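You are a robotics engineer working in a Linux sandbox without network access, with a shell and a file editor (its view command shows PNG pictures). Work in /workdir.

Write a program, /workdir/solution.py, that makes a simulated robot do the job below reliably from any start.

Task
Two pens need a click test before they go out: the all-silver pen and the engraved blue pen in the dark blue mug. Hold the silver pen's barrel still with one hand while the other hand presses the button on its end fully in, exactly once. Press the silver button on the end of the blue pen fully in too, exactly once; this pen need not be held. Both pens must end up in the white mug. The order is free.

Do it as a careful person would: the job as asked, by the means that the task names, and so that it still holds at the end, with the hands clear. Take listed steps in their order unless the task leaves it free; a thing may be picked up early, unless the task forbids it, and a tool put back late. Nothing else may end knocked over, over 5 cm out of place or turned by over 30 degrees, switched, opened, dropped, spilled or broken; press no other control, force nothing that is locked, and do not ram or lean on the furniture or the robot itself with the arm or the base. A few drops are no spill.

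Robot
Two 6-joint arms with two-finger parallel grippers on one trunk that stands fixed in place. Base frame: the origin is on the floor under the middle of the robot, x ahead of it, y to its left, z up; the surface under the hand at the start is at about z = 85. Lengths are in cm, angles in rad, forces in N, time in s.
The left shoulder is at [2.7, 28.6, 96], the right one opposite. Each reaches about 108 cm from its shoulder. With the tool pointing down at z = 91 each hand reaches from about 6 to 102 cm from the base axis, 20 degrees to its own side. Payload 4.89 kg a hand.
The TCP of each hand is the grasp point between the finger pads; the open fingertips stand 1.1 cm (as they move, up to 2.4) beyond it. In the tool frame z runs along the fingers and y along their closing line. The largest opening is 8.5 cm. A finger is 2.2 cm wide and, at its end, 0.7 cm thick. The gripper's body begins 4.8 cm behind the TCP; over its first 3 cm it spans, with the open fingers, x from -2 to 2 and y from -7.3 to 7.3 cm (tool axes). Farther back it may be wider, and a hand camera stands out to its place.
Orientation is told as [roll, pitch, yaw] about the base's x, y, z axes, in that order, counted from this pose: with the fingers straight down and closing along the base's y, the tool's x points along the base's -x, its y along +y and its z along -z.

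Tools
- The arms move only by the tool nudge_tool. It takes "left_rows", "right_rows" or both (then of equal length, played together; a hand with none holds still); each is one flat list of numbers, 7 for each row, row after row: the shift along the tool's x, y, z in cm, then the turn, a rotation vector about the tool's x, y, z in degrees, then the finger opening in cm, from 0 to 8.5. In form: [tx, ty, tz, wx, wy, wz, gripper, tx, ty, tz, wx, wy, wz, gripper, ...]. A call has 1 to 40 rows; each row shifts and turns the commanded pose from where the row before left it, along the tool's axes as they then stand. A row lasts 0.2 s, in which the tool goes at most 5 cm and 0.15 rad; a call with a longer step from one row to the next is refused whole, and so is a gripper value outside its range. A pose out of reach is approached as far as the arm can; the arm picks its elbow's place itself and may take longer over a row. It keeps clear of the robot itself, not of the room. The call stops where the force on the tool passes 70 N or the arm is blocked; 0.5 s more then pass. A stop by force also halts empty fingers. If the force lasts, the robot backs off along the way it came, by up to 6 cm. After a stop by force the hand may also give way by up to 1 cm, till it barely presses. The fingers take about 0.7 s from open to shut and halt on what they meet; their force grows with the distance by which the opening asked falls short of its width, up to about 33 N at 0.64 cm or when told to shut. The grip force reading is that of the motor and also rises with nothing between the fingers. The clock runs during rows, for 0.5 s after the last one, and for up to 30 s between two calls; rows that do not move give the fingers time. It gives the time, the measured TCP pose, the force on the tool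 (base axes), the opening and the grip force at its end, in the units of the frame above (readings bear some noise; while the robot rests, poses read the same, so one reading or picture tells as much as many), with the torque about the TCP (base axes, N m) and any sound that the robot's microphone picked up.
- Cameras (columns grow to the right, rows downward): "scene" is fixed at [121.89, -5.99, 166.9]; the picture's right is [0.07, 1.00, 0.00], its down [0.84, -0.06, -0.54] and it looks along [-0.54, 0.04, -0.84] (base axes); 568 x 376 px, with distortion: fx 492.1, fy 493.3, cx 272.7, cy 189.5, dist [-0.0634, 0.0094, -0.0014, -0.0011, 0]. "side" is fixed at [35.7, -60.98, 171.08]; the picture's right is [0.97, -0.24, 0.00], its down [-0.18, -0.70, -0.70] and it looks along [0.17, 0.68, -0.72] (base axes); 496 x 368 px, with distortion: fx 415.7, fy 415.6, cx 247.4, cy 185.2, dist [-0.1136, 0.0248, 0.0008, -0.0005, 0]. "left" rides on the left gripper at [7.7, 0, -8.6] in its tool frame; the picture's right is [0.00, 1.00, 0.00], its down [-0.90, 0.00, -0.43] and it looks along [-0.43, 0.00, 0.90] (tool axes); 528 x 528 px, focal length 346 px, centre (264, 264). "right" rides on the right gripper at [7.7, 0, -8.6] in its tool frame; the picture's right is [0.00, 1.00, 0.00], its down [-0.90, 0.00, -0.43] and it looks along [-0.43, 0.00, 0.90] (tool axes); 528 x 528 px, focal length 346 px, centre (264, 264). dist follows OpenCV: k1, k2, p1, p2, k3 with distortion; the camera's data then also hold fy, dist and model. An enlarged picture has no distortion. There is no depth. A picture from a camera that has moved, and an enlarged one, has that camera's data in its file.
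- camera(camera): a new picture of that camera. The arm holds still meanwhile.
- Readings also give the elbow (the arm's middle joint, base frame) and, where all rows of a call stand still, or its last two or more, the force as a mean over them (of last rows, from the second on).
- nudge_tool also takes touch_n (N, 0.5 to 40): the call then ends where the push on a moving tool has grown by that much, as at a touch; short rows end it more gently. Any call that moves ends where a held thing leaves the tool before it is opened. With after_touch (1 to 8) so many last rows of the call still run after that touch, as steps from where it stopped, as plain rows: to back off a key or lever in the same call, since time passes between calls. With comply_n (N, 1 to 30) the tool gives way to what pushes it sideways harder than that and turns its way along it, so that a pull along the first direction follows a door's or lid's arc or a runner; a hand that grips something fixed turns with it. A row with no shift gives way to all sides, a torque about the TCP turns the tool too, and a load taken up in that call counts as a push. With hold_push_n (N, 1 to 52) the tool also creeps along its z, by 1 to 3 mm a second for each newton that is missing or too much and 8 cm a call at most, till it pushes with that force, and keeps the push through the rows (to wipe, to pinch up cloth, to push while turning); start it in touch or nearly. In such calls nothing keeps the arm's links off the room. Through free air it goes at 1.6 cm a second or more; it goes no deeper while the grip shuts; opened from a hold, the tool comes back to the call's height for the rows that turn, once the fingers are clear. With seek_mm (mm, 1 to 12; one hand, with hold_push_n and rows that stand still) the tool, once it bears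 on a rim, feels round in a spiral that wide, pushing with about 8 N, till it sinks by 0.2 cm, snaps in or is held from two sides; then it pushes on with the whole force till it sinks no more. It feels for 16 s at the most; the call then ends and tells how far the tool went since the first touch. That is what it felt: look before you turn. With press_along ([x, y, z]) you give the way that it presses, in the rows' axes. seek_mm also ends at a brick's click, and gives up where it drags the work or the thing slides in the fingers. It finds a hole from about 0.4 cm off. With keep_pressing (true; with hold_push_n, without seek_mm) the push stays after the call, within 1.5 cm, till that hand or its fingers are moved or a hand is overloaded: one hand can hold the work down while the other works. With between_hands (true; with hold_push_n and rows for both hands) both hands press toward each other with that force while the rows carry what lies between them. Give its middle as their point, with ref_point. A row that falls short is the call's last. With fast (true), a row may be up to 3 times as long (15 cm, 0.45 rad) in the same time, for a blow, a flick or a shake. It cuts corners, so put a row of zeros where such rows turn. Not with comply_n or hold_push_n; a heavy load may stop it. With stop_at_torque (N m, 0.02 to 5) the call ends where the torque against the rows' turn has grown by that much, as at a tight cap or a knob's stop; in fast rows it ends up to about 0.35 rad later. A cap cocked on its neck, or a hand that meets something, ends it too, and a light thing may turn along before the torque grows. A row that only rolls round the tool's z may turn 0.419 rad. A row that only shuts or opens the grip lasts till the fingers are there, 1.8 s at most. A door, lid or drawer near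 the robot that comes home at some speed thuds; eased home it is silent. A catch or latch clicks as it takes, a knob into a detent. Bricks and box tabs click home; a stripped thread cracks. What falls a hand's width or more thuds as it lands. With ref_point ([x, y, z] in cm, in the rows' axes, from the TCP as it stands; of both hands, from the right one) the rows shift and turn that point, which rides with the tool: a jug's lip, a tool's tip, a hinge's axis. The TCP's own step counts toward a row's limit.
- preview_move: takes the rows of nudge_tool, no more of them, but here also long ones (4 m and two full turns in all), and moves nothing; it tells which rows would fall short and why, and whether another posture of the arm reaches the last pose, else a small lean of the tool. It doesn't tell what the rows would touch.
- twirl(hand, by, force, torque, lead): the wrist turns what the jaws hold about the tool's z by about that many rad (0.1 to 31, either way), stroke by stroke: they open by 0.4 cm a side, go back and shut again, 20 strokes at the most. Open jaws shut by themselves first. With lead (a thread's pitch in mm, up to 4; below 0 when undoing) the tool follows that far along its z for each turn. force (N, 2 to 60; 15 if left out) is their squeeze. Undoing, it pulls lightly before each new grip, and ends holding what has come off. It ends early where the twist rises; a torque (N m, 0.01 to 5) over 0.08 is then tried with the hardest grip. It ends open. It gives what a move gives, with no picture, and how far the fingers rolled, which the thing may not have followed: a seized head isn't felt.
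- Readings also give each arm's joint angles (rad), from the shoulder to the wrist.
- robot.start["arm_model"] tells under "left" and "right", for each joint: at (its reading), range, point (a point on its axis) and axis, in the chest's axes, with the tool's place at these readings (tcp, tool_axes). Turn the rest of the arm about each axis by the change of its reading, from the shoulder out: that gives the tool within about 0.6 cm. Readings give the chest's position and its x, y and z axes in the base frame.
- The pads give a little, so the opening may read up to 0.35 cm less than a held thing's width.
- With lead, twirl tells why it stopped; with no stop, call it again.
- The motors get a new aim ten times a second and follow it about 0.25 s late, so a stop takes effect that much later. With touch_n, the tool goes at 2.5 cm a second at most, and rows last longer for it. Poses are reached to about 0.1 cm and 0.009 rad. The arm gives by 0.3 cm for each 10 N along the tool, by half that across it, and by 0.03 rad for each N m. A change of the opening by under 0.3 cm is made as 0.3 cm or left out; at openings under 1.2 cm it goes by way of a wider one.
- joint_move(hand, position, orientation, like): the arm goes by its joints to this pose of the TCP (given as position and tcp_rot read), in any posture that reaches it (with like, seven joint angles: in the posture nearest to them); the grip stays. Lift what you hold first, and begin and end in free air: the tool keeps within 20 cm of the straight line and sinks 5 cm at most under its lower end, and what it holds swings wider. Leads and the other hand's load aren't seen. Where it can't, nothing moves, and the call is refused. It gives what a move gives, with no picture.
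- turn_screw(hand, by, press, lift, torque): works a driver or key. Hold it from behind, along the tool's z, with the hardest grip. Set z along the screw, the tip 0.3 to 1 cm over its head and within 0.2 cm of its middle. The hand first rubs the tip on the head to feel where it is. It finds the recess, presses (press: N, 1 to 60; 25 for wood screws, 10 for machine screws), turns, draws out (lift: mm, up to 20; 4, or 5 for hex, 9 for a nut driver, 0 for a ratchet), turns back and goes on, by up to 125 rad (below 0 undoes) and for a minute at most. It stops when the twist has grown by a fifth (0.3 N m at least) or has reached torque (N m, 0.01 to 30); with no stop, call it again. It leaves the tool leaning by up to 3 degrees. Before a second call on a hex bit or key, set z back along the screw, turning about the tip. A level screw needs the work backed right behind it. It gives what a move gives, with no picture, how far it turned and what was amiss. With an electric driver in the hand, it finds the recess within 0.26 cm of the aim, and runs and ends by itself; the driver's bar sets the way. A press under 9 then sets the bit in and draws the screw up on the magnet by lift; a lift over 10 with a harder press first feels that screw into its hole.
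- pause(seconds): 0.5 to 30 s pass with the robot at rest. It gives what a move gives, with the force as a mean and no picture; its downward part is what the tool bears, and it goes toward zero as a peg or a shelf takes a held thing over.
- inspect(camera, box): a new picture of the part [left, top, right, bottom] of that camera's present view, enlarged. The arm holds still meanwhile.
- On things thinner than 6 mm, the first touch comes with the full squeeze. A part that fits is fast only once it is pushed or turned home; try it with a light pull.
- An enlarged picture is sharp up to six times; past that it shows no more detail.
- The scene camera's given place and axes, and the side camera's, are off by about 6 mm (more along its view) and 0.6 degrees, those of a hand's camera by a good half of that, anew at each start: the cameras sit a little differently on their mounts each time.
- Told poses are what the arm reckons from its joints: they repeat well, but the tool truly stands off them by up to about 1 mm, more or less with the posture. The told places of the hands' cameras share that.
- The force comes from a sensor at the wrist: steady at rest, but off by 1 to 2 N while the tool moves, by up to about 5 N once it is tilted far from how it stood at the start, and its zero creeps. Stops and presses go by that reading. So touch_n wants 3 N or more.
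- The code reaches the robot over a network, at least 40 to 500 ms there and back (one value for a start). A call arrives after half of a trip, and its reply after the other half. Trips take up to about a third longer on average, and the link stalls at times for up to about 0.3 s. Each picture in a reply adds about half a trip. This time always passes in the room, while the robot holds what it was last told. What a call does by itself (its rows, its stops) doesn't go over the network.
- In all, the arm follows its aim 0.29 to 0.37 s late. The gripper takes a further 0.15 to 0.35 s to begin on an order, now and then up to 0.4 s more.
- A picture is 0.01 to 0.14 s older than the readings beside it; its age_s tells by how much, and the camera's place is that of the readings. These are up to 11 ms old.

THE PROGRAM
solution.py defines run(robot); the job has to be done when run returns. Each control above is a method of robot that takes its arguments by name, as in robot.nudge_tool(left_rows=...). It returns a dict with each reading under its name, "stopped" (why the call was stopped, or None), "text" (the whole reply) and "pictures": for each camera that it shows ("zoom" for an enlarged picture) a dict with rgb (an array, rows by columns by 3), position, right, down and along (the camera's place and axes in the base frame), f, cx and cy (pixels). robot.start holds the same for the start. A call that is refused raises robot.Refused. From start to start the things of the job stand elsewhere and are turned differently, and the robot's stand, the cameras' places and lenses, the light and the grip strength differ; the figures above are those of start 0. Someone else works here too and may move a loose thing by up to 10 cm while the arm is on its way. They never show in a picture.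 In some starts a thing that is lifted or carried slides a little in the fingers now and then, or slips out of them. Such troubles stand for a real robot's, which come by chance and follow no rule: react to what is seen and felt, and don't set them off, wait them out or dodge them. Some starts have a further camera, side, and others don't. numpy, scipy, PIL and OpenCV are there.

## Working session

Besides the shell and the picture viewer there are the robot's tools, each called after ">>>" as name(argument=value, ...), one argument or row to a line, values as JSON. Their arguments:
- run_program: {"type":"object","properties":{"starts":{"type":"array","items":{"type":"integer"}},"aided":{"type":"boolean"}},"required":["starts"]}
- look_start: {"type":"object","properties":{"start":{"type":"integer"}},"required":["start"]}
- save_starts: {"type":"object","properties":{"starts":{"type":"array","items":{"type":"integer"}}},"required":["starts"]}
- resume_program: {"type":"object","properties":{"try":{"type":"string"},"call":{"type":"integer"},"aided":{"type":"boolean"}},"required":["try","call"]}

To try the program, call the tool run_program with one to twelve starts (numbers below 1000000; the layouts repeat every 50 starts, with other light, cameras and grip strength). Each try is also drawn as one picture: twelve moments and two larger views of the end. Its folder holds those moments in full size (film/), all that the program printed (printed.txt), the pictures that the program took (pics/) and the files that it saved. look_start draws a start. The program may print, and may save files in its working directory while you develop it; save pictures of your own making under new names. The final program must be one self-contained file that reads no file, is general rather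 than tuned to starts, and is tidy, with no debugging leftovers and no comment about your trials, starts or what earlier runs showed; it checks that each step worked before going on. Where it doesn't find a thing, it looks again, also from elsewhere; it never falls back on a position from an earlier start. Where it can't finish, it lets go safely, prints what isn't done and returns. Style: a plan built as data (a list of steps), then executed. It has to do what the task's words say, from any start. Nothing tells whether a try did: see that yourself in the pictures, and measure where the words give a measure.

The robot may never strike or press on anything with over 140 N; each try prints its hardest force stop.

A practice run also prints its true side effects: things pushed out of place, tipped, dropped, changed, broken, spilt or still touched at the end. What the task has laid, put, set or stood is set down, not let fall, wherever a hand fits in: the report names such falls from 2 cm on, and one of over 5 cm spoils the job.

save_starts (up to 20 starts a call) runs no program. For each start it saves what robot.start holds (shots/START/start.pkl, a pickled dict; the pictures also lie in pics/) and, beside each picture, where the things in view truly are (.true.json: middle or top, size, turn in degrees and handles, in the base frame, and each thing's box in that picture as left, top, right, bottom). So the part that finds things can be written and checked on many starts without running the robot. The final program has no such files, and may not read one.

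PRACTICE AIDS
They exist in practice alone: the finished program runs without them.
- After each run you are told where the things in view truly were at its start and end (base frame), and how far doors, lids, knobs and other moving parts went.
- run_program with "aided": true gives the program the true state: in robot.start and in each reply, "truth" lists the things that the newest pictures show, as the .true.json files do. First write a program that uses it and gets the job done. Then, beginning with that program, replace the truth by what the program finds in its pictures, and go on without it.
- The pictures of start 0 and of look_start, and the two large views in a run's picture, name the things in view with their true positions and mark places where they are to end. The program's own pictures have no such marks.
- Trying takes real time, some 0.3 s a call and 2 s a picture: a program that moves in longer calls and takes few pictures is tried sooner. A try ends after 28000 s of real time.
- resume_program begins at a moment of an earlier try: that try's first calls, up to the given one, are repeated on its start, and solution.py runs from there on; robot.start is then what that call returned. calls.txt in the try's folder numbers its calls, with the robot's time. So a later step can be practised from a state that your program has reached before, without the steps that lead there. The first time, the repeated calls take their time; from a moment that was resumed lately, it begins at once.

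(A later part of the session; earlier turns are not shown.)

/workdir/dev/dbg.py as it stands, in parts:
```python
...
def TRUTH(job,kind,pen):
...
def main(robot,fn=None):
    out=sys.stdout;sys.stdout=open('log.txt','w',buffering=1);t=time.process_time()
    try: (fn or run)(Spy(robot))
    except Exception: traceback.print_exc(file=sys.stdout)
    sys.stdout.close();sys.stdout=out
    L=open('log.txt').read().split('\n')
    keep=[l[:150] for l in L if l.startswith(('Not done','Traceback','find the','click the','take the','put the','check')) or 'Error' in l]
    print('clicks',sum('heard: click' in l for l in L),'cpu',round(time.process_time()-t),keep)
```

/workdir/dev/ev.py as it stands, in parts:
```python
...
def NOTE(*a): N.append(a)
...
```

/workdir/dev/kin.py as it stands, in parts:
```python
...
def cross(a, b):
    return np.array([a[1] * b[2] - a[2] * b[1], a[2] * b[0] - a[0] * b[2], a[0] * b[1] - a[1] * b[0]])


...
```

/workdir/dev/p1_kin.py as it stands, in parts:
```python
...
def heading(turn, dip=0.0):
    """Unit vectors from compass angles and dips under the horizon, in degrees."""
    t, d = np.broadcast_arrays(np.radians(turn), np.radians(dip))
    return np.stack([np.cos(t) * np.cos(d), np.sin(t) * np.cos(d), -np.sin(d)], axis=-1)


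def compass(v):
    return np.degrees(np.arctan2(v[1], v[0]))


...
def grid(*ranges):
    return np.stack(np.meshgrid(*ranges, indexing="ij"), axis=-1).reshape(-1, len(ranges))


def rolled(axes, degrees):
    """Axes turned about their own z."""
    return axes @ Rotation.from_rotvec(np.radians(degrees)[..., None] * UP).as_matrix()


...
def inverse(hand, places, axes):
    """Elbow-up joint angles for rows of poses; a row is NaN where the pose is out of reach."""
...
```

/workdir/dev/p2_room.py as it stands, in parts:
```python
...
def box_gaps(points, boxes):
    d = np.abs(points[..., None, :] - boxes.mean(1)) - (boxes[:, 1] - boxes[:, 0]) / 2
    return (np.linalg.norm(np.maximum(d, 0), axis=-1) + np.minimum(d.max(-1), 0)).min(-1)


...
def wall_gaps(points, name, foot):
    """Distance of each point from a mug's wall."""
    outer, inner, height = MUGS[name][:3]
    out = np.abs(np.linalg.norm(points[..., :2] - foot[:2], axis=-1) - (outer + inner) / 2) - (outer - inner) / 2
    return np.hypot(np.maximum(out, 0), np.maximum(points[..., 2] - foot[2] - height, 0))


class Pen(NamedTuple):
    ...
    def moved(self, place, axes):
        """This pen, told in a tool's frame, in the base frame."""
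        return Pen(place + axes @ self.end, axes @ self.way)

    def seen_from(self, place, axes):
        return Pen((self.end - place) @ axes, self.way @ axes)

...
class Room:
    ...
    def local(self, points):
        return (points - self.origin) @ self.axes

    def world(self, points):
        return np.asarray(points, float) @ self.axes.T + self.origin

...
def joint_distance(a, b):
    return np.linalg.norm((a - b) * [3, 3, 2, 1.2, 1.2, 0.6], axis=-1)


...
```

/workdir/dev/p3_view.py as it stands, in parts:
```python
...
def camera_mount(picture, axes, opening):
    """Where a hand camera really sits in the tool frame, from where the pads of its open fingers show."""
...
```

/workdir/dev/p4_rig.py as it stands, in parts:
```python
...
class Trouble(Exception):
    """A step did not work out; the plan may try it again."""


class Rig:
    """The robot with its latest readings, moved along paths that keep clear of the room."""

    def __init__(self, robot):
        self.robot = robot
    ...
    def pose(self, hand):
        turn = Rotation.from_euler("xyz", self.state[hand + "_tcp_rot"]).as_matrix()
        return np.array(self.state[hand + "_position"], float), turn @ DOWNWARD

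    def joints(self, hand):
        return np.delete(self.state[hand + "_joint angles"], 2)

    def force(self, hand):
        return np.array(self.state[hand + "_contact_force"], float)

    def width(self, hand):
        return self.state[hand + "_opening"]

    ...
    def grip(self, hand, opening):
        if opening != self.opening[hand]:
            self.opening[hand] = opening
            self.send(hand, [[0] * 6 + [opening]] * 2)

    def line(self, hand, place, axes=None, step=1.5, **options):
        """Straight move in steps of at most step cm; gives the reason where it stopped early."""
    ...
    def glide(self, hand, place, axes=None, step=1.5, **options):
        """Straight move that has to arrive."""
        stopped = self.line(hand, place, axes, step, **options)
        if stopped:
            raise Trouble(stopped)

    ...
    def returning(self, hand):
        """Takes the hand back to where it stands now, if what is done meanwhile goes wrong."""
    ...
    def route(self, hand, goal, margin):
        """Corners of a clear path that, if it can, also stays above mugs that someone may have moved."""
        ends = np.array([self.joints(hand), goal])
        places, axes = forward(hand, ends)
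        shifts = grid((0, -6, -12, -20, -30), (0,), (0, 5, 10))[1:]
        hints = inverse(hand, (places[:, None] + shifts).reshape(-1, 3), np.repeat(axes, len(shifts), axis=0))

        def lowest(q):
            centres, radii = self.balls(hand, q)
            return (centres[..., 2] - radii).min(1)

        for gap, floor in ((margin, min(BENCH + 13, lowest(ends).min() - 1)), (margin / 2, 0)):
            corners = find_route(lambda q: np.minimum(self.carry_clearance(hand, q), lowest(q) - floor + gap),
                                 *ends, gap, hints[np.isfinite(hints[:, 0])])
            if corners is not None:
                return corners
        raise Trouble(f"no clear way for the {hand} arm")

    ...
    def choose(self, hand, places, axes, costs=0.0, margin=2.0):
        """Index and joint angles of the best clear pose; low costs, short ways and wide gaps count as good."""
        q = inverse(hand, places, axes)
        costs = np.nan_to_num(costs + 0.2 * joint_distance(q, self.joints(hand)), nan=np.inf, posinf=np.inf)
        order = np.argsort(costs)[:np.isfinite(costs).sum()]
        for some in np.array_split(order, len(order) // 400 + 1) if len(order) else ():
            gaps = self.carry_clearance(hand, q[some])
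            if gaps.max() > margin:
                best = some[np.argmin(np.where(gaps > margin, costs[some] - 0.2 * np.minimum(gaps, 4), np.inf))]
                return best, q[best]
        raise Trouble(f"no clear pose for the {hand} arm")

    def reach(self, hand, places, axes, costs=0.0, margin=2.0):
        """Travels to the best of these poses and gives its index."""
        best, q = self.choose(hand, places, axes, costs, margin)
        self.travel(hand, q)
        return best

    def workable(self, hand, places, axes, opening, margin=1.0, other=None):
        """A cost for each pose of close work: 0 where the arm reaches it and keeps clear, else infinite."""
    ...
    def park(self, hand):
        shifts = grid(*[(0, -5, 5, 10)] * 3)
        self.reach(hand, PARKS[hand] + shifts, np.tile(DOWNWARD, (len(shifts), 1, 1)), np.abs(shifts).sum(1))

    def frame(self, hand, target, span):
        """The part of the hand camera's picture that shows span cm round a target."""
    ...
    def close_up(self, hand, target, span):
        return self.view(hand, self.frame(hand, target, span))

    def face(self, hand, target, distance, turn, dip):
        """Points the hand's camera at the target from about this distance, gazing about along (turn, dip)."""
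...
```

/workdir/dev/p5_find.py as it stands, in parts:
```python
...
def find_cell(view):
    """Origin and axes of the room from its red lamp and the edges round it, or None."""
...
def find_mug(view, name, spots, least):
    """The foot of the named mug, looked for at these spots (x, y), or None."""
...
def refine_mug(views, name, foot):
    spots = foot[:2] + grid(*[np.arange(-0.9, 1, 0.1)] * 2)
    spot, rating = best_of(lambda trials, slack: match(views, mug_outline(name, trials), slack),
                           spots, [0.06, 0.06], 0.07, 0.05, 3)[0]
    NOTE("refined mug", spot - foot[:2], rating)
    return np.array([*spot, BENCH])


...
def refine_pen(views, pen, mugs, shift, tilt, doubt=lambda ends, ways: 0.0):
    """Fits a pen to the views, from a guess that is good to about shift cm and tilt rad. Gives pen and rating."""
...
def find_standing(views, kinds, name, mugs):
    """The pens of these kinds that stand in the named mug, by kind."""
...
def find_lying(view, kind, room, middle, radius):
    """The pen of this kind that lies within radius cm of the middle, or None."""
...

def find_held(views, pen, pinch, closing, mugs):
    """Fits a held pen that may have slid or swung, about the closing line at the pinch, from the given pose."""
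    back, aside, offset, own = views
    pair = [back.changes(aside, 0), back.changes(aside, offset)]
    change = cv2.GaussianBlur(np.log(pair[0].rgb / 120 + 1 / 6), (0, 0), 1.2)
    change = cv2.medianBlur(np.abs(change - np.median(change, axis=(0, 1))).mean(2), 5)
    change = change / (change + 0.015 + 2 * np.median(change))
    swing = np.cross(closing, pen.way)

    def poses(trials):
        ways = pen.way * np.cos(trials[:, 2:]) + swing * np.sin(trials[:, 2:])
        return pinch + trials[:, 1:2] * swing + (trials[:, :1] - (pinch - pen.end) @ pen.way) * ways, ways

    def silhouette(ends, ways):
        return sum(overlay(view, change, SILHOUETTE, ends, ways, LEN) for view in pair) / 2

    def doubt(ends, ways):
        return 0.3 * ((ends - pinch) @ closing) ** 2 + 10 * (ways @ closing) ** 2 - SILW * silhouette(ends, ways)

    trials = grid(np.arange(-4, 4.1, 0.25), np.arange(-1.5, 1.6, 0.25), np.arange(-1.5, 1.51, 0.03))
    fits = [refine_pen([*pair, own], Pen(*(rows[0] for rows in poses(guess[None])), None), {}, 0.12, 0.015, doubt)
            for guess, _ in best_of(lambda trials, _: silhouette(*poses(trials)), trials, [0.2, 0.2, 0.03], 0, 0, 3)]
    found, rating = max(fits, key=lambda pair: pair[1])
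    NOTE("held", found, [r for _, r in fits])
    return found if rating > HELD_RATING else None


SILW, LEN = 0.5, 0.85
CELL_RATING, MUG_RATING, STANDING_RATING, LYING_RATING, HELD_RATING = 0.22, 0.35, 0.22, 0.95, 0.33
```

```bash
cd /workdir && rm -rf dev_bak2 && cp -r dev dev_bak2 && cd dev && python - <<'EOF'
import re
s=open('p4_rig.py').read()
s=s.replace('''    """A step did not work out; the plan may try it again."""

''','''    """A step did not work out; the plan may try it again."""


class Unreachable(Trouble):
    """No clear pose or path was found, and the arm has not moved."""

''',1)
s=s.replace('raise Trouble(f"no clear way','raise Unreachable(f"no clear way').replace('raise Trouble(f"no clear pose','raise Unreachable(f"no clear pose')
open('p4_rig.py','w').write(s)
s=open('p5_find.py').read()
s=s.replace("CELL_RATING, MUG_RATING, STANDING_RATING, LYING_RATING, HELD_RATING = 0.22, 0.35, 0.22, 0.95, 0.33","CELL_RATING, STANDING_RATING, LYING_RATING, HELD_RATING = 0.22, 0.29, 0.95, 0.33")
open('p5_find.py','w').write(s)
EOF
cat > p6_job.py <<'EOF'
# ---------------------------------------------------------------- the job

# Looks over the bench as (hand, spot in the room's frame, distance, compass angle, dip).
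CELL_LOOKS = [("right", (-1, -25, 0), 30, 10, 75), ("right", (8, -9, 0), 32, 25, 60),
              ("right", (-4, -40, 0), 32, 0, 65), ("right", (-6, -7, 0), 30, 20, 70),
              ("right", (10, -31, 0), 32, 0, 60)]
FRONT_LOOKS = [("right", (-33, -24, 0), 38, 0, 75), ("left", (-33, 0, 0), 38, 0, 75),
               ("right", (-33, -48, 0), 38, 0, 75), ("left", (-33, 22, 0), 40, 0, 75)]
FAR_LOOK = ("right", (6, -12, 4), 42, 25, 45)
# Pairs of looks into a mug as (distance, compass angle, dip), for each hand.
MUG_LOOKS = {"right": [[(24, -10, 55), (21, 45, 33)], [(22, 10, 35), (24, 35, 65)]],
             "left": [[(26, -80, 55), (26, 0, 55)], [(24, -40, 40), (24, -120, 65)]]}
KINDS = ("blue", "silver")
PRESS_FORCE = 8.5
PINCH = np.array([0.0, 0.0, FINGER_TIP - PEN_RADIUS])
JAWS = 2.4
HOVER = 16.0


def rim_of(name, foot):
    return foot + MUGS[name].height * UP


def apart(a, b):
    return np.linalg.norm(np.subtract(a, b), axis=-1)


def finger_points(places, axes, *openings):
    """Points (pose, point, xyz) on the fingers' two narrow sides."""
    ys = [side * (opening / 2 + depth) for opening in openings for side in (-1, 1) for depth in (0, FINGER_THICK)]
    points = grid((-FINGER_HALF, FINGER_HALF), ys, np.linspace(-2.5, FINGER_TIP - 0.05, 8))
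    return places[:, None] + np.einsum("nij,bj->nbi", axes, points)


class Job:
    """The steps of the click test, with what is known of the pens and mugs."""

    def __init__(self, robot):
        self.rig = Rig(robot)
        self.room = self.rig.room
        self.seen = {}          # where each pen was last seen
        self.in_hand = None     # the pen that was taken last
        self.clicked = set()
        self.delivered = set()
        self.counted_at = None  # where the white mug stood at the last look into it

    # ---- looking

    def calibrate(self, hand, picture):
        mount, rating = camera_mount(picture, self.rig.pose(hand)[1], self.rig.width(hand))
        NOTE("mount", hand, mount, rating)
        if rating > 0.4:
            self.rig.mount[hand] = mount
        return rating > 0.4

    def survey(self):
        """Calibrates the hand cameras and finds the cell and the white mug."""
        rig, room = self.rig, self.room
        fresh = rig.state is rig.robot.start
        for hand in OTHER:
            if not (fresh and self.calibrate(hand, rig.state["pictures"][hand])):
                self.calibrate(hand, rig.robot.camera(camera=hand)["pictures"][hand])
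        views = [rig.view(hand, picture=rig.state["pictures"][hand] if fresh else None) for hand in OTHER]
        cell = find_cell(views[0]) or find_cell(views[1])
        for hand, target, turn in (("right", (82, 5, BENCH), 25), ("left", (82, 0, BENCH), -5),
                                   ("right", (85, -12, BENCH), 10), ("right", (85, 22, BENCH), 40)):
            if cell is None:
                rig.park(OTHER[hand])
                rig.face(hand, np.array(target, float), 62, turn, 40)
                views.append(rig.view(hand))
                cell = find_cell(views[-1])
        if cell is None:
            raise Trouble("the laser cell is not to be seen")
        room.origin, room.axes = cell
        if not any(self.spot_mug(view, "white") for view in views):
            self.seek_mug("white")

    def spot_mug(self, view, name, near=None):
        """Looks for a mug in one view, round a spot or all over the free bench, and notes where it stands."""
        room = self.room
        if near is None:
            spots = room.world(grid(np.arange(-47, 20, 0.4), np.arange(-66, 30, 0.4), [0]))
        else:
            spots = near + grid(*[np.arange(-13, 13, 0.4)] * 2, [0])
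        spots = spots[box_gaps(room.local(spots + 5 * UP), FURNITURE) > 2]
        foot = find_mug(view, name, spots[:, :2], 0.4 if near is None else 0.26)
        if foot is not None:
            room.mugs[name] = foot
        return foot is not None

    def look_about(self, looks):
        """Gives a view and the spot looked at for each of these looks that a free hand can take."""
        for hand, spot, distance, turn, dip in looks:
            hand = hand if self.rig.held is None else "left"
            try:
                self.rig.park(OTHER[hand])
                self.rig.face(hand, self.room.world(spot), distance, turn, dip)
            except Unreachable:
                continue
            yield self.rig.view(hand), self.room.world(spot)

    def seek_mug(self, name):
        looks = [FAR_LOOK] + CELL_LOOKS + FRONT_LOOKS if name == "blue" else FRONT_LOOKS + [FAR_LOOK]
        if not any(self.spot_mug(view, name) for view, _ in self.look_about(looks)):
            raise Trouble(f"the {name} mug is not to be seen")

    def mug_views(self, name, hand, looks):
        """Close views into a mug, or None where it turns out to have moved."""
        rig, room, views = self.rig, self.room, []
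        if name not in room.mugs:
            self.seek_mug(name)
        rig.park(OTHER[hand])
        for distance, turn, dip in looks:
            before = room.mugs[name]
            rig.face(hand, rim_of(name, before), distance, turn, dip)
            if not self.spot_mug(rig.view(hand), name, before):
                self.seek_mug(name)
                return None
            if apart(room.mugs[name], before) > (1 if views else 5):
                return None
            views.append(rig.close_up(hand, rim_of(name, room.mugs[name]), 7.5))
        return views

    def look_in_mug(self, kinds, name, hand):
        """Notes and gives those of these pens that stand in a mug, seen from further sides if need be."""
        room, pens = self.room, {}
        for looks in MUG_LOOKS[hand]:
            if len(pens) < len(kinds):
                views = self.mug_views(name, hand, looks) or self.mug_views(name, hand, looks)
                if views is None:
                    raise Trouble(f"the {name} mug is not where it seemed")
                room.mugs[name] = refine_mug(views, name, room.mugs[name])
                pens.update(find_standing(views, [kind for kind in kinds if kind not in pens], name, room.mugs))
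        self.seen.update(pens)
        for kind in pens: TRUTH(self, kind, pens[kind])
        if name == "white":
            self.delivered, self.counted_at = self.delivered - set(kinds) | set(pens), room.mugs[name]
        if pens:
            room.filled.add(name)
        return pens

    def locate(self, kind):
        """Finds a pen that isn't held: where it was last seen or is to be expected, then everywhere else."""
        room, last = self.room, self.seen.get(kind)
        places = CELL_LOOKS + FRONT_LOOKS + ["blue", "white"]
        if last is None:
            places.sort(key=lambda place: place != kind)
        else:
            spot = room.local(last.at(PEN_LENGTH / 2)) * [1, 1, 0]
            feet = {name: room.local(foot) for name, foot in room.mugs.items()}
            places.insert(0, ("right", spot, 30, 10, 75))
            places.sort(key=lambda place: apart(feet.get(place, 99), spot) - 5 if place in MUGS.keys()
                        else apart(place[1], spot))
        for place in places:
            if place in MUGS.keys():
                pen = self.look_in_mug([kind], place, "right").get(kind)
            else:
                pen = next((find_lying(view, kind, room, spot, 17) for view, spot in self.look_about([place])), None)
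                if pen is not None: TRUTH(self, kind, pen)
            if pen is not None:
                self.seen[kind] = pen
                return pen
        raise Trouble(f"the {kind} pen is not to be seen")

    def confirm(self, kind, pen):
        """Checks from close by that a pen is still where it was found."""
        view = self.rig.close_up("right", pen.at(2 if pen.mug else 6), 4 if pen.mug else 9)
        if pen.mug:
            better, rating = refine_pen([view], pen, self.room.mugs, 0.15, 0.01,
                                        lambda ends, ways: 0.3 * ((ends - pen.end) ** 2).sum(1))
            NOTE("confirm", better, rating)
            pen = pen if rating > 0.22 else None
        else:
            pen = find_lying(view, kind, self.room, pen.at(7), 2)
        if pen is None:
            raise Trouble(f"the {kind} pen has left its place")
        return pen

    def measure_held(self, target, distance):
        """Finds how the pen sits in the right hand, with the left camera from the side."""
        rig = self.rig
        place, axes = rig.pose("right")
        closing = axes[:, 1] * np.sign(axes[:, 1] @ heading(-50))
        rig.face("left", target, distance, compass(closing), 35)
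        pen = rig.held.moved(place, axes)
        shifts = np.array([side * size * np.cross(closing, pen.way) for size in (4, 2.5) for side in (1, -1)])
        shift = shifts[rig.choose("right", place + shifts, [axes] * 4, [0, 0, 2, 2], 0.5)[0]]
        box = rig.frame("left", pen.at(7) + shift / 2, 12)
        rig.glide("right", place + shift, step=1.0)
        aside, shifted = rig.view("left", box), rig.pose("right")[0]
        rig.glide("right", place, axes, 1.0)
        back, (place, axes) = rig.view("left", box), rig.pose("right")
        views = [back, aside, place - shifted, rig.close_up("right", pen.at(1), 4)]
        pen = find_held(views, pen, place + axes @ PINCH, axes[:, 1])
        if pen is None:
            raise Trouble("the held pen is not to be seen")
        NOTE("slid", pen.seen_from(place, axes).end - rig.held.end, pen.seen_from(place, axes).way - rig.held.way)
        rig.held = pen.seen_from(place, axes)
        TRUTH(self, self.in_hand, pen)

    # ---- pressing

    def press(self, kind, hand, place, way):
        """Presses a button that the hand meets at the place: inward only, step by step, till it bottoms out."""
        rig = self.rig
        before, push = rig.clicks, 0.0
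        try:
            with rig.returning(hand):
                rig.step(hand, 0 * way)
                rest = rig.force(hand)
                rig.line(hand, place - 0.8 * way, step=0.4, touch_n=3)
                while push < PRESS_FORCE and (rig.pose(hand)[0] - place) @ way < 1.8:
                    rig.step(hand, way * (0.2 if push < 2.5 and rig.clicks == before else 0.1))
                    push = (rest - rig.force(hand)) @ way
                    NOTE("push", push, (rig.pose(hand)[0] - place) @ way)
                TRUTH(self, kind, None)
                rig.glide(hand, place - 4 * way, step=0.6)
        finally:
            if rig.clicks > before:
                self.clicked.add(kind)
        if kind not in self.clicked:
            raise Trouble(f"the {kind} pen has not clicked")

    def click_standing(self, kind, pen):
        """Presses the button of a pen that stands in a mug, with the side or the tips of the shut right fingers."""
        rig = self.rig
        turns, dips = grid(np.arange(-90, 121, 5), np.arange(5, 81, 5)).T
        axes = aim(heading(turns, dips), -pen.way + 0.01 * UP)
        slant = axes[..., 2] @ pen.way
        tipped = slant > 0.95
        axes[tipped] = aim(axes[tipped, :, 2], UP)
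        contacts = np.where(tipped[:, None], FINGER_TIP * UP, [-FINGER_HALF, 0, 1.0])
        places = pen.end - np.einsum("nij,nj->ni", axes, contacts)
        waits = places - 3 * pen.way - 3 * axes[..., 2]
        costs = np.where(tipped, 5 + 40 * (1 - slant), np.where(abs(slant - 0.1) < 0.35, 10 * abs(slant - 0.1), np.inf))
        costs += rig.workable("right", places + 1.2 * pen.way, axes, 0) + rig.workable("right", waits, axes, 4)
        rig.grip("right", 4)
        best = rig.reach("right", waits, axes, costs, 0.3)
        self.confirm(kind, pen)
        rig.grip("right", 0)
        rig.glide("right", places[best] - 2.5 * pen.way, axes[best], 0.8)
        self.press(kind, "right", places[best], pen.way)

    def click_held(self, kind):
        """Holds the pen still in the right hand and presses its button with the left fingertips."""
        rig = self.rig
        rig.park("left")
        xs, ys, zs, turns, dips, rolls = grid((-35, -30), (-12, -4, 4), (21, 26), (-120, -90, -60, -30), (20, 35, 50),
                                              (-60, -30, 0, 30, 60)).T
        ends, ways = np.column_stack([self.room.origin[0] + xs, ys, BENCH + zs]), heading(turns, dips)
        axes = rolled(aim(ways, -UP), rolls) @ aim(rig.held.way, UP).T
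        places = ends - axes @ rig.held.end
        q = inverse("right", places, axes)
        costs = np.minimum(*(sum(rig.workable("left", ends - back * ways, aim(ways, side * axes[..., 1]), 0, 2.5, q)
                                 for back in (FINGER_TIP, FINGER_TIP + 6)) for side in (-1, 1)))
        rig.reach("right", places, axes, costs + 0.1 * zs + np.abs(rolls) / 60 + np.abs(turns + 75) / 40, 2.5)
        self.measure_held(rig.held.moved(*rig.pose("right")).at(4), 24)
        if abs(rig.held.end[0]) < FINGER_HALF + 0.8 and rig.held.end[2] < FINGER_TIP + 0.8:
            self.lay_down()
            raise Trouble(f"the {kind} pen's button was between the fingers")
        pen = rig.held.moved(*rig.pose("right"))
        axes = aim(pen.way, heading(np.arange(0, 360, 15)) @ aim(pen.way, UP).T)
        places = np.tile(pen.at(-FINGER_TIP), (len(axes), 1))
        rig.grip("left", 0)
        best = rig.reach("left", places - 5 * pen.way, axes, rig.workable("left", places + 1.2 * pen.way, axes, 0))
        self.press(kind, "left", places[best], pen.way)

    def click(self, kind):
        """Presses a pen's button once: the blue pen's as it stands in its mug, else held in the other hand."""
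        if kind in self.clicked:
            return
        if self.rig.held is None:
            pen = self.locate(kind)
            if kind == "blue" and pen.mug:
                self.click_standing(kind, pen)
                return
            self.pick(kind, pen)
        self.click_held(kind)

    # ---- taking

    def neighbours(self, kind, mug):
        return [pen for other, pen in self.seen.items() if other != kind and pen.mug == mug]

    def close_on(self, kind, pen):
        rig = self.rig
        rig.grip("right", 0)
        if not 0.6 < rig.width("right") < 1.7:
            rig.grip("right", JAWS)
            raise Trouble(f"the fingers have missed the {kind} pen")
        rig.held, self.in_hand = pen.seen_from(*rig.pose("right")), kind
        self.delivered.discard(kind)

    def pick_standing(self, kind, pen):
        """Takes a pen by the part of its barrel that stands out of the mug, and draws it out."""
        rig, foot = self.rig, self.room.mugs[pen.mug]
        turns, dips, depths = grid(np.arange(-90, 121, 5), np.arange(5, 56, 5), np.arange(0.4, 2.3, 0.1)).T
        axes = aim(heading(turns, dips), -pen.way + 0.01 * UP)
        places = pen.at(BUTTON + depths[:, None]) - axes @ [-FINGER_HALF, 0, 1.6]
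        waits = places - 4 * pen.way - 3 * axes[..., 2]
        fingers = finger_points(places, axes, JAWS, 2 * PEN_RADIUS)
        slant = axes[..., 2] @ pen.way
        gaps = [wall_gaps(fingers, pen.mug, foot)] + [other.gaps(fingers) for other in self.neighbours(kind, pen.mug)]
        clear = (np.min(gaps, axis=(0, 2)) > 0.1) & (slant > -0.05) & (slant < 0.8)
        places, axes, waits, costs = (rows[clear] for rows in (places, axes, waits, 6 * abs(slant - 0.27) - 8 * depths))
        lift = rim_of(pen.mug, foot) + 2.5 * UP - pen.at(PEN_LENGTH)
        costs += sum(rig.workable("right", at, axes, 4) for at in (places, waits, places + lift))
        rig.grip("right", 4)
        best = rig.reach("right", waits, axes, costs, 0.3)
        NOTE("grasp depth", depths[clear][best], turns[clear][best], dips[clear][best])
        self.confirm(kind, pen)
        rig.grip("right", JAWS)
        rig.glide("right", places[best] - 2.5 * pen.way, axes[best], 0.8)
        with rig.returning("right"):
            rig.glide("right", places[best] - 0.6 * pen.way, step=0.3, touch_n=4)
            rig.line("right", places[best], step=0.08, touch_n=3)
            self.close_on(kind, pen)
        if not self.neighbours(kind, pen.mug):
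            self.room.filled.discard(pen.mug)
        rig.glide("right", rig.pose("right")[0] + lift, step=0.8)

    def pick_lying(self, kind, pen):
        """Pinches a lying pen from above, a little below its button, and lifts it."""
        rig = self.rig

        def poses(pen):
            flips, tilts, spots = grid((1, -1), (0, -8, 8, -16, 16), (2.9, 3.4, 2.5)).T
            axes = aim(-UP + np.tan(np.radians(tilts))[:, None] * pen.way, -flips[:, None] * pen.way)
            places = pen.at(spots[:, None]) - axes @ PINCH + FINGER_HALF * np.abs(axes[:, 2:, 0]) * UP
            blocked = self.room.gaps(finger_points(places, axes, JAWS) + 0.2 * UP, True).min(1) < 0
            costs = (flips < 0) * 3 + np.abs(tilts) / 3 + 2 * np.abs(spots - 2.9) + 5 * blocked
            return places, axes, costs + rig.workable("right", places, axes, JAWS, 0.5)

        places, axes, costs = poses(pen)
        rig.grip("right", 6)
        best = rig.reach("right", places + 7 * UP, axes, costs, 1.0)
        pen = self.seen[kind] = self.confirm(kind, pen)
        TRUTH(self, kind, pen)
        place, axes = (rows[best] for rows in poses(pen)[:2])
        if axes[:, 0] @ rig.pose("right")[1][:, 0] < 0.9:
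            raise Trouble(f"the {kind} pen lies otherwise than it seemed")
        rig.grip("right", JAWS)
        with rig.returning("right"):
            rig.glide("right", place + 2.5 * UP, axes, 1.0)
            rig.glide("right", place + 0.6 * UP, step=0.3, touch_n=4)
            if not rig.line("right", place - 0.6 * UP, step=0.08, touch_n=4):
                raise Trouble("the fingers have not found the bench")
            rig.line("right", rig.pose("right")[0] + 0.12 * UP)
            self.close_on(kind, pen)
        rig.glide("right", rig.pose("right")[0] + 7 * UP, step=0.8)

    def pick(self, kind, pen):
        (self.pick_standing if pen.mug else self.pick_lying)(kind, pen)

    # ---- putting down

    def insertions(self):
        """Poses that stand the held pen in the white mug, the hover poses above them, and their costs."""
        rig, held, foot = self.rig, self.rig.held, self.room.mugs["white"]
        turns, leans, bearings, ahead, aside = grid(np.arange(-45, 106, 15), (6, 12, 18, 24), np.arange(-90, 91, 30),
                                                    (-0.8, 0, 0.8), (-2, -1.5, -0.8, 0, 0.8, 1.5, 2)).T
        ways = -heading(turns + bearings, leans - 90)
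        tips = (foot + MUGS["white"].bottom * UP + ways * [1, 1, 0] * MUGS["white"].height / 2
                + ahead[:, None] * heading(turns + bearings) + aside[:, None] * heading(turns + bearings + 90))
        axes = aim(ways, heading(turns)) @ aim(held.way, UP).T
        places = tips - axes @ held.at(PEN_LENGTH)
        path = tips[:, None] - np.arange(0, 15, 0.75)[:, None] * ways[:, None]
        fingers = finger_points(places, axes, JAWS, 2 * PEN_RADIUS)
        walls = np.minimum(wall_gaps(path, "white", foot).min(1) - PEN_RADIUS, wall_gaps(fingers, "white", foot).min(1))
        costs = 6 * np.maximum(1.3 - walls, 0) ** 2 + abs(leans - 17) / 15 + abs(bearings) / 90 + abs(turns - 40) / 60
        for other in self.neighbours(self.in_hand, "white"):
            costs += 6 * np.maximum(1.3 + PEN_RADIUS - other.gaps(path).min(1), 0) ** 2
            costs += 6 * np.maximum(1.8 - other.gaps(fingers).min(1), 0) ** 2
        order = np.argsort(costs)[:1200]
        places, axes, ways, costs = places[order], axes[order], ways[order], costs[order]
        hovers = places + ways * HOVER / ways[:, 2:]
        costs += sum(rig.workable("right", at, axes, JAWS, 0.7) for at in (places, (places + hovers) / 2))
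        return places, axes, hovers, costs

    def line_up(self):
        """Brings the held pen over the white mug, both as the left camera sees them. Gives the pose inside."""
        rig, room = self.rig, self.room
        for _ in range(4):
            rig.park("left")
            _, axes, hovers, costs = self.insertions()
            rig.reach("right", hovers, axes, costs)
            self.measure_held(room.mugs["white"] + 17 * UP, 32)
            if not self.spot_mug(rig.view("left"), "white", room.mugs["white"]):
                self.seek_mug("white")
            elif self.delivered and apart(room.mugs["white"], self.counted_at) > 1:
                self.look_in_mug(sorted(self.delivered), "white", "left")
            else:
                places, axes, hovers, costs = self.insertions()
                shifts = apart(hovers, rig.pose("right")[0])
                near = (shifts < 7) & (joint_distance(inverse("right", hovers, axes), rig.joints("right")) < 0.9)
                if np.min(costs[near], initial=np.inf) < costs.min() + 2:
                    best = rig.reach("right", hovers, axes, np.where(near, costs + 0.1 * shifts, np.inf))
                    NOTE("insertion", costs[best], costs.min())
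                    return places[best], axes[best]
        raise Trouble("the pen could not be lined up with the white mug")

    def put(self, kind):
        """Stands the pen in the white mug, tip first, and lets go once it rests on the bottom."""
        rig, room = self.rig, self.room
        if rig.held is None and kind not in self.delivered:
            pen = self.locate(kind)
            if pen.mug != "white":
                self.pick(kind, pen)
        if kind in self.delivered:
            return
        place, axes = self.line_up()
        way, foot = axes @ rig.held.way, room.mugs["white"]
        with rig.returning("right"):
            rig.glide("right", place - 1.0 * way, axes, 0.5, touch_n=4)
            if not self.spot_mug(rig.view("left"), "white", foot) or apart(room.mugs["white"], foot) > 1:
                raise Trouble("the white mug has moved")
            rig.line("right", place + 0.7 * way, step=0.08, touch_n=4)
        NOTE("bottom", (rig.pose("right")[0] - place) @ way)
        TRUTH(self, kind, rig.held.moved(*rig.pose("right")))
        self.let_go("white")
        rig.line("right", place - 4 * axes[:, 2] - 1 * way, step=0.6)
        rig.line("right", place - 5 * axes[:, 2] + 8 * UP)
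        if kind not in self.look_in_mug(sorted(self.delivered | {kind}), "white", "left"):
            raise Trouble(f"the {kind} pen is not to be seen in the white mug")

    def let_go(self, mug=None):
        rig = self.rig
        self.seen[self.in_hand], rig.held = rig.held.moved(*rig.pose("right"))._replace(mug=mug), None
        self.room.filled.add(mug)
        rig.grip("right", JAWS)

    def lay_down(self):
        """Lays the held pen on a free spot of the bench in front of the cell."""
        rig, room, held = self.rig, self.room, self.rig.held
        rig.park("left")
        xs, ys, turns, dips, rolls = grid((-36, -30), np.arange(-48, 1, 8), np.arange(0, 360, 30), (0, 10, 20, 35),
                                          (0, 180)).T
        axes = rolled(aim(heading(turns, dips), UP), rolls) @ aim(held.way, UP).T
        middles = room.world(np.column_stack([xs, ys, PEN_RADIUS + PEN_LENGTH / 2 * np.sin(np.radians(dips))]))
        places = middles - axes @ held.at(PEN_LENGTH / 2)
        crowded = np.min([apart(middles, foot) for foot in room.mugs.values()], axis=0) < 20
        costs = dips / 3 + 20 * crowded + rig.workable("right", places + 0.3 * UP, axes, JAWS, 0.1)
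        place = places[rig.reach("right", places + 14 * UP, axes, costs)]
        rig.line("right", place - 2 * UP, step=0.25, touch_n=4)
        self.let_go()
        rig.line("right", place + 14 * UP)

    # ---- finishing

    def gather(self):
        """Brings back a pen that the last look into the white mug has missed."""
        for kind in sorted(KINDS, key=lambda kind: kind != self.in_hand):
            self.put(kind)
        if self.delivered != set(KINDS):
            raise Trouble("a pen is missing from the white mug")

    def withdraw(self):
        """Takes both hands clear, empty."""
        if self.rig.held is not None:
            self.lay_down()
        for hand in ("right", "left"):
            self.rig.park(hand)

    def attempt(self, words, action, *arguments):
        """Runs a step, again after trouble; tells whether it has worked."""
        for _ in range(TRIES):
            try:
                NOTE("STEP", words)
                action(self, *arguments)
                return True
            except (Trouble, self.rig.robot.Refused) as trouble:
                print(f"Could not {words} this time: {trouble}")
            if self.rig.lost is not None:
                self.seen[self.in_hand], self.rig.lost = self.rig.lost, None
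        return False


TRIES = 5
PLAN = [
    ("find the cell and the white mug", Job.survey),
    ("click the blue pen", Job.click, "blue"),
    ("put the blue pen in the white mug", Job.put, "blue"),
    ("click the silver pen", Job.click, "silver"),
    ("put the silver pen in the white mug", Job.put, "silver"),
    ("see that both pens stand in the white mug", Job.gather),
    ("take the hands clear", Job.withdraw),
]


def run(robot):
    job = Job(robot)
    for done, step in enumerate(PLAN):
        if not job.attempt(*step):
            job.attempt(*PLAN[-1])
            print("Not done: " + "; ".join(words for words, *_ in PLAN[done:-1] or PLAN[-1:]))
            return
    print(f"Both pens stand in the white mug; {job.rig.clicks} clicks were heard.")
EOF
sed -i 's/def find_held(views, pen, pinch, closing, mugs):/def find_held(views, pen, pinch, closing):/' p5_find.py
python - <<'EOF'
s=open('/workdir/dev/dbg.py').read()
s=s.replace("""l.startswith(('Not done','Traceback','find the','click the','take the','put the','check'))""","""l.startswith(('Not done','Traceback','Could not','Both'))""")
s=s.replace("keep=[l[:150]","keep=[l.replace('Could not ','').replace(' this time','')[:130]")
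open('/workdir/dev/dbg.py','w').write(s)
EOF
cat /workdir/solution.py; cat /workdir/summ.py; python -c "
import sys; sys.path.insert(0,'/workdir/dev'); import dbg"
```

```text
import sys;sys.path.insert(0,'/workdir/dev')
import dbg
def run(robot): dbg.main(robot)
import json,pickle,glob,os
for s in sorted(int(x) for x in os.listdir('shots')):
    d=pickle.load(open(f'shots/{s}/start.pkl','rb'))
    t=json.load(open(f'shots/{s}/pics/000_scene.true.json'))['things']
    T={x['name']:x for x in t}
    def g(n):
        x=T.get(n)
        if not x: return '-'
        return f"{x['centre']} y{x.get('yaw')} t{x.get('tilt')}"
    print(s,'|S',g('blank ballpoint pen'),'|M',g('mug'),'|B',g('engraved ballpoint pen'),'|btn',T['pen button']['centre'] if 'pen button' in T else None,T['pen button']['axis'] if 'pen button' in T else None, 'door',T['narrow hinged door']['pivot'][:2] if 'narrow hinged door' in T else None, T['narrow hinged door']['now'] if 'narrow hinged door' in T else None, [n for n in T if n not in('blank ballpoint pen','mug','engraved ballpoint pen','pen button','narrow hinged door')], len(t))
```

```bash
cd /workdir/dev && sed -i 's/place in MUGS.keys()/isinstance(place, str)/' p6_job.py && grep -n "isinstance" p6_job.py
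```

```text
152:            places.sort(key=lambda place: apart(feet.get(place, 99), spot) - 5 if isinstance(place, str)
155:            if isinstance(place, str):
```

>>> run_program(
  starts=[2,4,5,6,7,8],
  aided=true,
)

```text
start 2: the program ran to its end; ended at 403 s after 174 calls; force stops 0; side effects: none; picture: runs/014_start2/film.png
truly, at the start (base frame, cm): blank ballpoint pen middle [83.7, -13.2, 85.7], turned 90.0 degrees; mug middle [42.6, -28.2, 89.7], turned -16.0 degrees; engraved ballpoint pen middle [95.1, 4.3, 91.1], turned 31.0 degrees; narrow hinged door middle [62.9, -49.9, 132.1], turned to 125.0 degrees (shut 0.0, open 127.0)
truly, at the end (base frame, cm): blank ballpoint pen middle [39.8, -26.6, 91.1], turned -20.0 degrees; pen button middle [41.9, -23.4, 96.8], slid to -0.0 (shut 0.0, open 0.5); mug middle [42.6, -28.2, 89.7], turned -16.0 degrees; pen button middle [42.8, -23.7, 96.6], slid to -0.0 (shut 0.0, open 0.5); engraved ballpoint pen middle [41.5, -27.6, 91.1], turned 92.0 degrees; narrow hinged door middle [62.9, -49.9, 132.1], turned to 125.0 degrees (shut 0.0, open 127.0)
truly, parts that move: narrow hinged door turns from 0 (shut) to 127 (open) degrees: 125 at the start, 125 to 125 on the way, 125 at the end; side hatch slides from 0 (shut) to 289 (open) mm: 289 at the start, 289 to 289 on the way, 289 at the end; pen button slides from 0 (shut) to 5 (open) mm: -0 at the start, -0 to 5 on the way, -0 at the end; start button slides from 0 (shut) to 5 (open) mm: -0 at the start, -0 to -0 on the way, -0 at the end
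clicks 2 cpu 47 ['Both pens stand in the white mug; 2 clicks were heard.']

start 4: the program ran to its end; ended at 461 s after 224 calls; force stops 0; side effects: none; picture: runs/014_start4/film.png
truly, at the start (base frame, cm): blank ballpoint pen middle [83.7, -18.1, 85.7], turned 90.0 degrees; mug middle [55.1, -24.6, 89.7], turned -109.0 degrees; pen button middle [97.1, -3.4, 97.0], slid to -0.0 (shut 0.0, open 0.5); engraved ballpoint pen middle [95.1, -0.7, 91.1], turned 31.0 degrees; narrow hinged door middle [62.9, -54.9, 132.1], turned to 125.0 degrees (shut 0.0, open 127.0)
truly, at the end (base frame, cm): blank ballpoint pen middle [48.9, 0.5, 85.7], turned 90.0 degrees; pen button middle [42.1, 0.5, 85.5], slid to -0.0 (shut 0.0, open 0.5); mug middle [55.1, -24.6, 89.7], turned -109.0 degrees; pen button middle [58.7, -19.6, 96.6], slid to -0.0 (shut 0.0, open 0.5); engraved ballpoint pen middle [56.2, -22.9, 91.1], turned 76.0 degrees; narrow hinged door middle [62.9, -54.9, 132.1], turned to 125.0 degrees (shut 0.0, open 127.0)
truly, parts that move: pen button slides from 0 (shut) to 5 (open) mm: -0 at the start, -0 to 5 on the way, -0 at the end; narrow hinged door turns from 0 (shut) to 127 (open) degrees: 125 at the start, 125 to 125 on the way, 125 at the end; side hatch slides from 0 (shut) to 289 (open) mm: 289 at the start, 289 to 289 on the way, 289 at the end; emergency stop slides from 0 (shut) to 8 (open) mm: 0 at the start, 0 to 0 on the way, 0 at the end; start button slides from 0 (shut) to 5 (open) mm: -0 at the start, -0 to -0 on the way, -0 at the end
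clicks 2 cpu 49 ['put the silver pen in the white mug: the white mug has moved', 'put the silver pen in the white mug: the white mug has moved', 'put the silver pen in the white mug: the white mug has moved', 'put the silver pen in the white mug: the white mug has moved', 'put the silver pen in the white mug: the white mug has moved', 'Not done: put the silver pen in the white mug; see that both pens stand in the white mug']

start 5: the program ran to its end; ended at 420 s after 212 calls; force stops 0; side effects: none; picture: runs/014_start5/film.png
truly, at the start (base frame, cm): blank ballpoint pen middle [83.7, -18.1, 85.7], turned 90.0 degrees; mug middle [55.5, -8.1, 89.7], turned 87.0 degrees; pen button middle [97.1, -3.4, 97.0], slid to -0.0 (shut 0.0, open 0.5); engraved ballpoint pen middle [95.1, -0.7, 91.1], turned 31.0 degrees; narrow hinged door middle [62.9, -54.9, 132.1], turned to 125.0 degrees (shut 0.0, open 127.0)
truly, at the end (base frame, cm): blank ballpoint pen middle [54.6, -8.6, 91.2], turned -9.0 degrees; pen button middle [57.4, -6.0, 96.9], slid to -0.0 (shut 0.0, open 0.5); mug middle [55.5, -8.1, 89.7], turned 87.0 degrees; pen button middle [58.2, -6.5, 96.6], slid to -0.0 (shut 0.0, open 0.5); engraved ballpoint pen middle [55.9, -10.0, 91.1], turned 67.0 degrees; narrow hinged door middle [62.9, -54.9, 132.1], turned to 125.0 degrees (shut 0.0, open 127.0)
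truly, parts that move: pen button slides from 0 (shut) to 5 (open) mm: -0 at the start, -0 to 5 on the way, -0 at the end; narrow hinged door turns from 0 (shut) to 127 (open) degrees: 125 at the start, 125 to 125 on the way, 125 at the end; side hatch slides from 0 (shut) to 289 (open) mm: 289 at the start, 289 to 289 on the way, 289 at the end; start button slides from 0 (shut) to 5 (open) mm: -0 at the start, -0 to -0 on the way, -0 at the end
clicks 2 cpu 52 ['put the blue pen in the white mug: the white mug has moved', 'put the silver pen in the white mug: the white mug has moved', 'Both pens stand in the white mug; 2 clicks were heard.']

start 6: the program ran to its end; ended at 459 s after 222 calls; force stops 0; side effects: none; picture: runs/014_start6/film.png
truly, at the start (base frame, cm): blank ballpoint pen middle [88.7, -18.2, 85.7], turned 90.0 degrees; mug middle [47.4, -17.2, 89.7], turned 15.0 degrees; engraved ballpoint pen middle [100.1, -0.7, 91.1], turned 31.0 degrees; narrow hinged door middle [67.9, -54.9, 132.1], turned to 125.0 degrees (shut 0.0, open 127.0)
truly, at the end (base frame, cm): blank ballpoint pen middle [53.8, -40.3, 85.7], turned 60.0 degrees; pen button middle [47.9, -36.8, 85.5], slid to -0.0 (shut 0.0, open 0.5); mug middle [47.4, -17.2, 89.7], turned 15.0 degrees; pen button middle [47.9, -13.7, 97.5], slid to -0.0 (shut 0.0, open 0.5); engraved ballpoint pen middle [46.6, -16.8, 91.5], turned 90.0 degrees; narrow hinged door middle [67.9, -54.9, 132.1], turned to 125.0 degrees (shut 0.0, open 127.0)
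truly, parts that move: narrow hinged door turns from 0 (shut) to 127 (open) degrees: 125 at the start, 125 to 125 on the way, 125 at the end; side hatch slides from 0 (shut) to 289 (open) mm: 289 at the start, 289 to 289 on the way, 289 at the end; pen button slides from 0 (shut) to 5 (open) mm: -0 at the start, -0 to 5 on the way, -0 at the end; emergency stop slides from 0 (shut) to 8 (open) mm: 0 at the start, 0 to 0 on the way, 0 at the end; start button slides from 0 (shut) to 5 (open) mm: -0 at the start, -0 to -0 on the way, -0 at the end
clicks 2 cpu 49 ['put the silver pen in the white mug: the white mug has moved', 'put the silver pen in the white mug: the white mug has moved', 'put the silver pen in the white mug: the white mug has moved', 'put the silver pen in the white mug: the white mug has moved', 'put the silver pen in the white mug: the white mug has moved', 'Not done: put the silver pen in the white mug; see that both pens stand in the white mug']

start 7: the program ran to its end; ended at 497 s after 227 calls; force stops 0; side effects: none; picture: runs/014_start7/film.png
truly, at the start (base frame, cm): blank ballpoint pen middle [88.7, -18.2, 85.7], turned 90.0 degrees; mug middle [51.0, -36.8, 89.7], turned -23.0 degrees; engraved ballpoint pen middle [100.1, -0.7, 91.1], turned 31.0 degrees; narrow hinged door middle [67.9, -54.9, 132.1], turned to 125.0 degrees (shut 0.0, open 127.0)
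truly, at the end (base frame, cm): blank ballpoint pen middle [53.4, -14.6, 85.7], turned 150.0 degrees; pen button middle [49.9, -20.5, 85.5], slid to -0.0 (shut 0.0, open 0.5); mug middle [51.0, -36.8, 89.7], turned -23.0 degrees; pen button middle [52.5, -32.9, 97.4], slid to -0.0 (shut 0.0, open 0.5); engraved ballpoint pen middle [50.4, -35.6, 91.5], turned 76.0 degrees; narrow hinged door middle [67.9, -54.9, 132.1], turned to 125.0 degrees (shut 0.0, open 127.0)
truly, parts that move: narrow hinged door turns from 0 (shut) to 127 (open) degrees: 125 at the start, 125 to 125 on the way, 125 at the end; side hatch slides from 0 (shut) to 289 (open) mm: 289 at the start, 289 to 289 on the way, 289 at the end; pen button slides from 0 (shut) to 5 (open) mm: -0 at the start, -0 to 5 on the way, -0 at the end; start button slides from 0 (shut) to 5 (open) mm: -0 at the start, -0 to -0 on the way, -0 at the end
clicks 2 cpu 52 ['put the silver pen in the white mug: the white mug has moved', 'put the silver pen in the white mug: the white mug has moved', 'put the silver pen in the white mug: the white mug has moved', 'put the silver pen in the white mug: the white mug has moved', 'put the silver pen in the white mug: the white mug has moved', 'Not done: put the silver pen in the white mug; see that both pens stand in the white mug']

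start 8: the program ran to its end; ended at 464 s after 197 calls; force stops 0; side effects: none; picture: runs/014_start8/film.png
truly, at the start (base frame, cm): blank ballpoint pen middle [83.7, -13.2, 85.7], turned 90.0 degrees; pen button middle [76.8, -13.1, 85.5], slid to -0.0 (shut 0.0, open 0.5); mug middle [52.0, -9.2, 89.7], turned -103.0 degrees; pen button middle [97.1, 1.5, 97.0], slid to -0.0 (shut 0.0, open 0.5); engraved ballpoint pen middle [95.1, 4.3, 91.1], turned 31.0 degrees; narrow hinged door middle [62.9, -49.9, 132.1], turned to 125.0 degrees (shut 0.0, open 127.0); blank ballpoint pen middle [69.9, 35.4, 86.2], turned 90.0 degrees; blank ballpoint pen middle [69.9, 38.5, 86.2], turned -90.0 degrees; pen tray middle [70.5, 40.0, 85.5], turned -90.0 degrees; blank ballpoint pen middle [69.9, 41.4, 86.2], turned 90.0 degrees; side hatch middle [94.9, 19.3, 133.6], slid to 28.9 (shut 0.0, open 28.9)
truly, at the end (base frame, cm): blank ballpoint pen middle [52.0, -6.6, 91.1], turned 115.0 degrees; pen button middle [54.4, -3.5, 96.8], slid to -0.0 (shut 0.0, open 0.5); mug middle [52.0, -9.2, 89.7], turned -103.0 degrees; pen button middle [55.3, -4.1, 96.6], slid to -0.0 (shut 0.0, open 0.5); engraved ballpoint pen middle [52.8, -7.4, 91.1], turned 64.0 degrees; narrow hinged door middle [62.9, -49.9, 132.1], turned to 125.0 degrees (shut 0.0, open 127.0)
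truly, parts that move: pen button slides from 0 (shut) to 5 (open) mm: -0 at the start, -0 to 5 on the way, -0 at the end; narrow hinged door turns from 0 (shut) to 127 (open) degrees: 125 at the start, 125 to 125 on the way, 125 at the end; side hatch slides from 0 (shut) to 289 (open) mm: 289 at the start, 289 to 289 on the way, 289 at the end; start button slides from 0 (shut) to 5 (open) mm: -0 at the start, -0 to -0 on the way, -0 at the end; reset button slides from 0 (shut) to 5 (open) mm: -0 at the start, -0 to -0 on the way, -0 at the end
clicks 2 cpu 49 ['put the silver pen in the white mug: the white mug has moved', 'Both pens stand in the white mug; 2 clicks were heard.']
```

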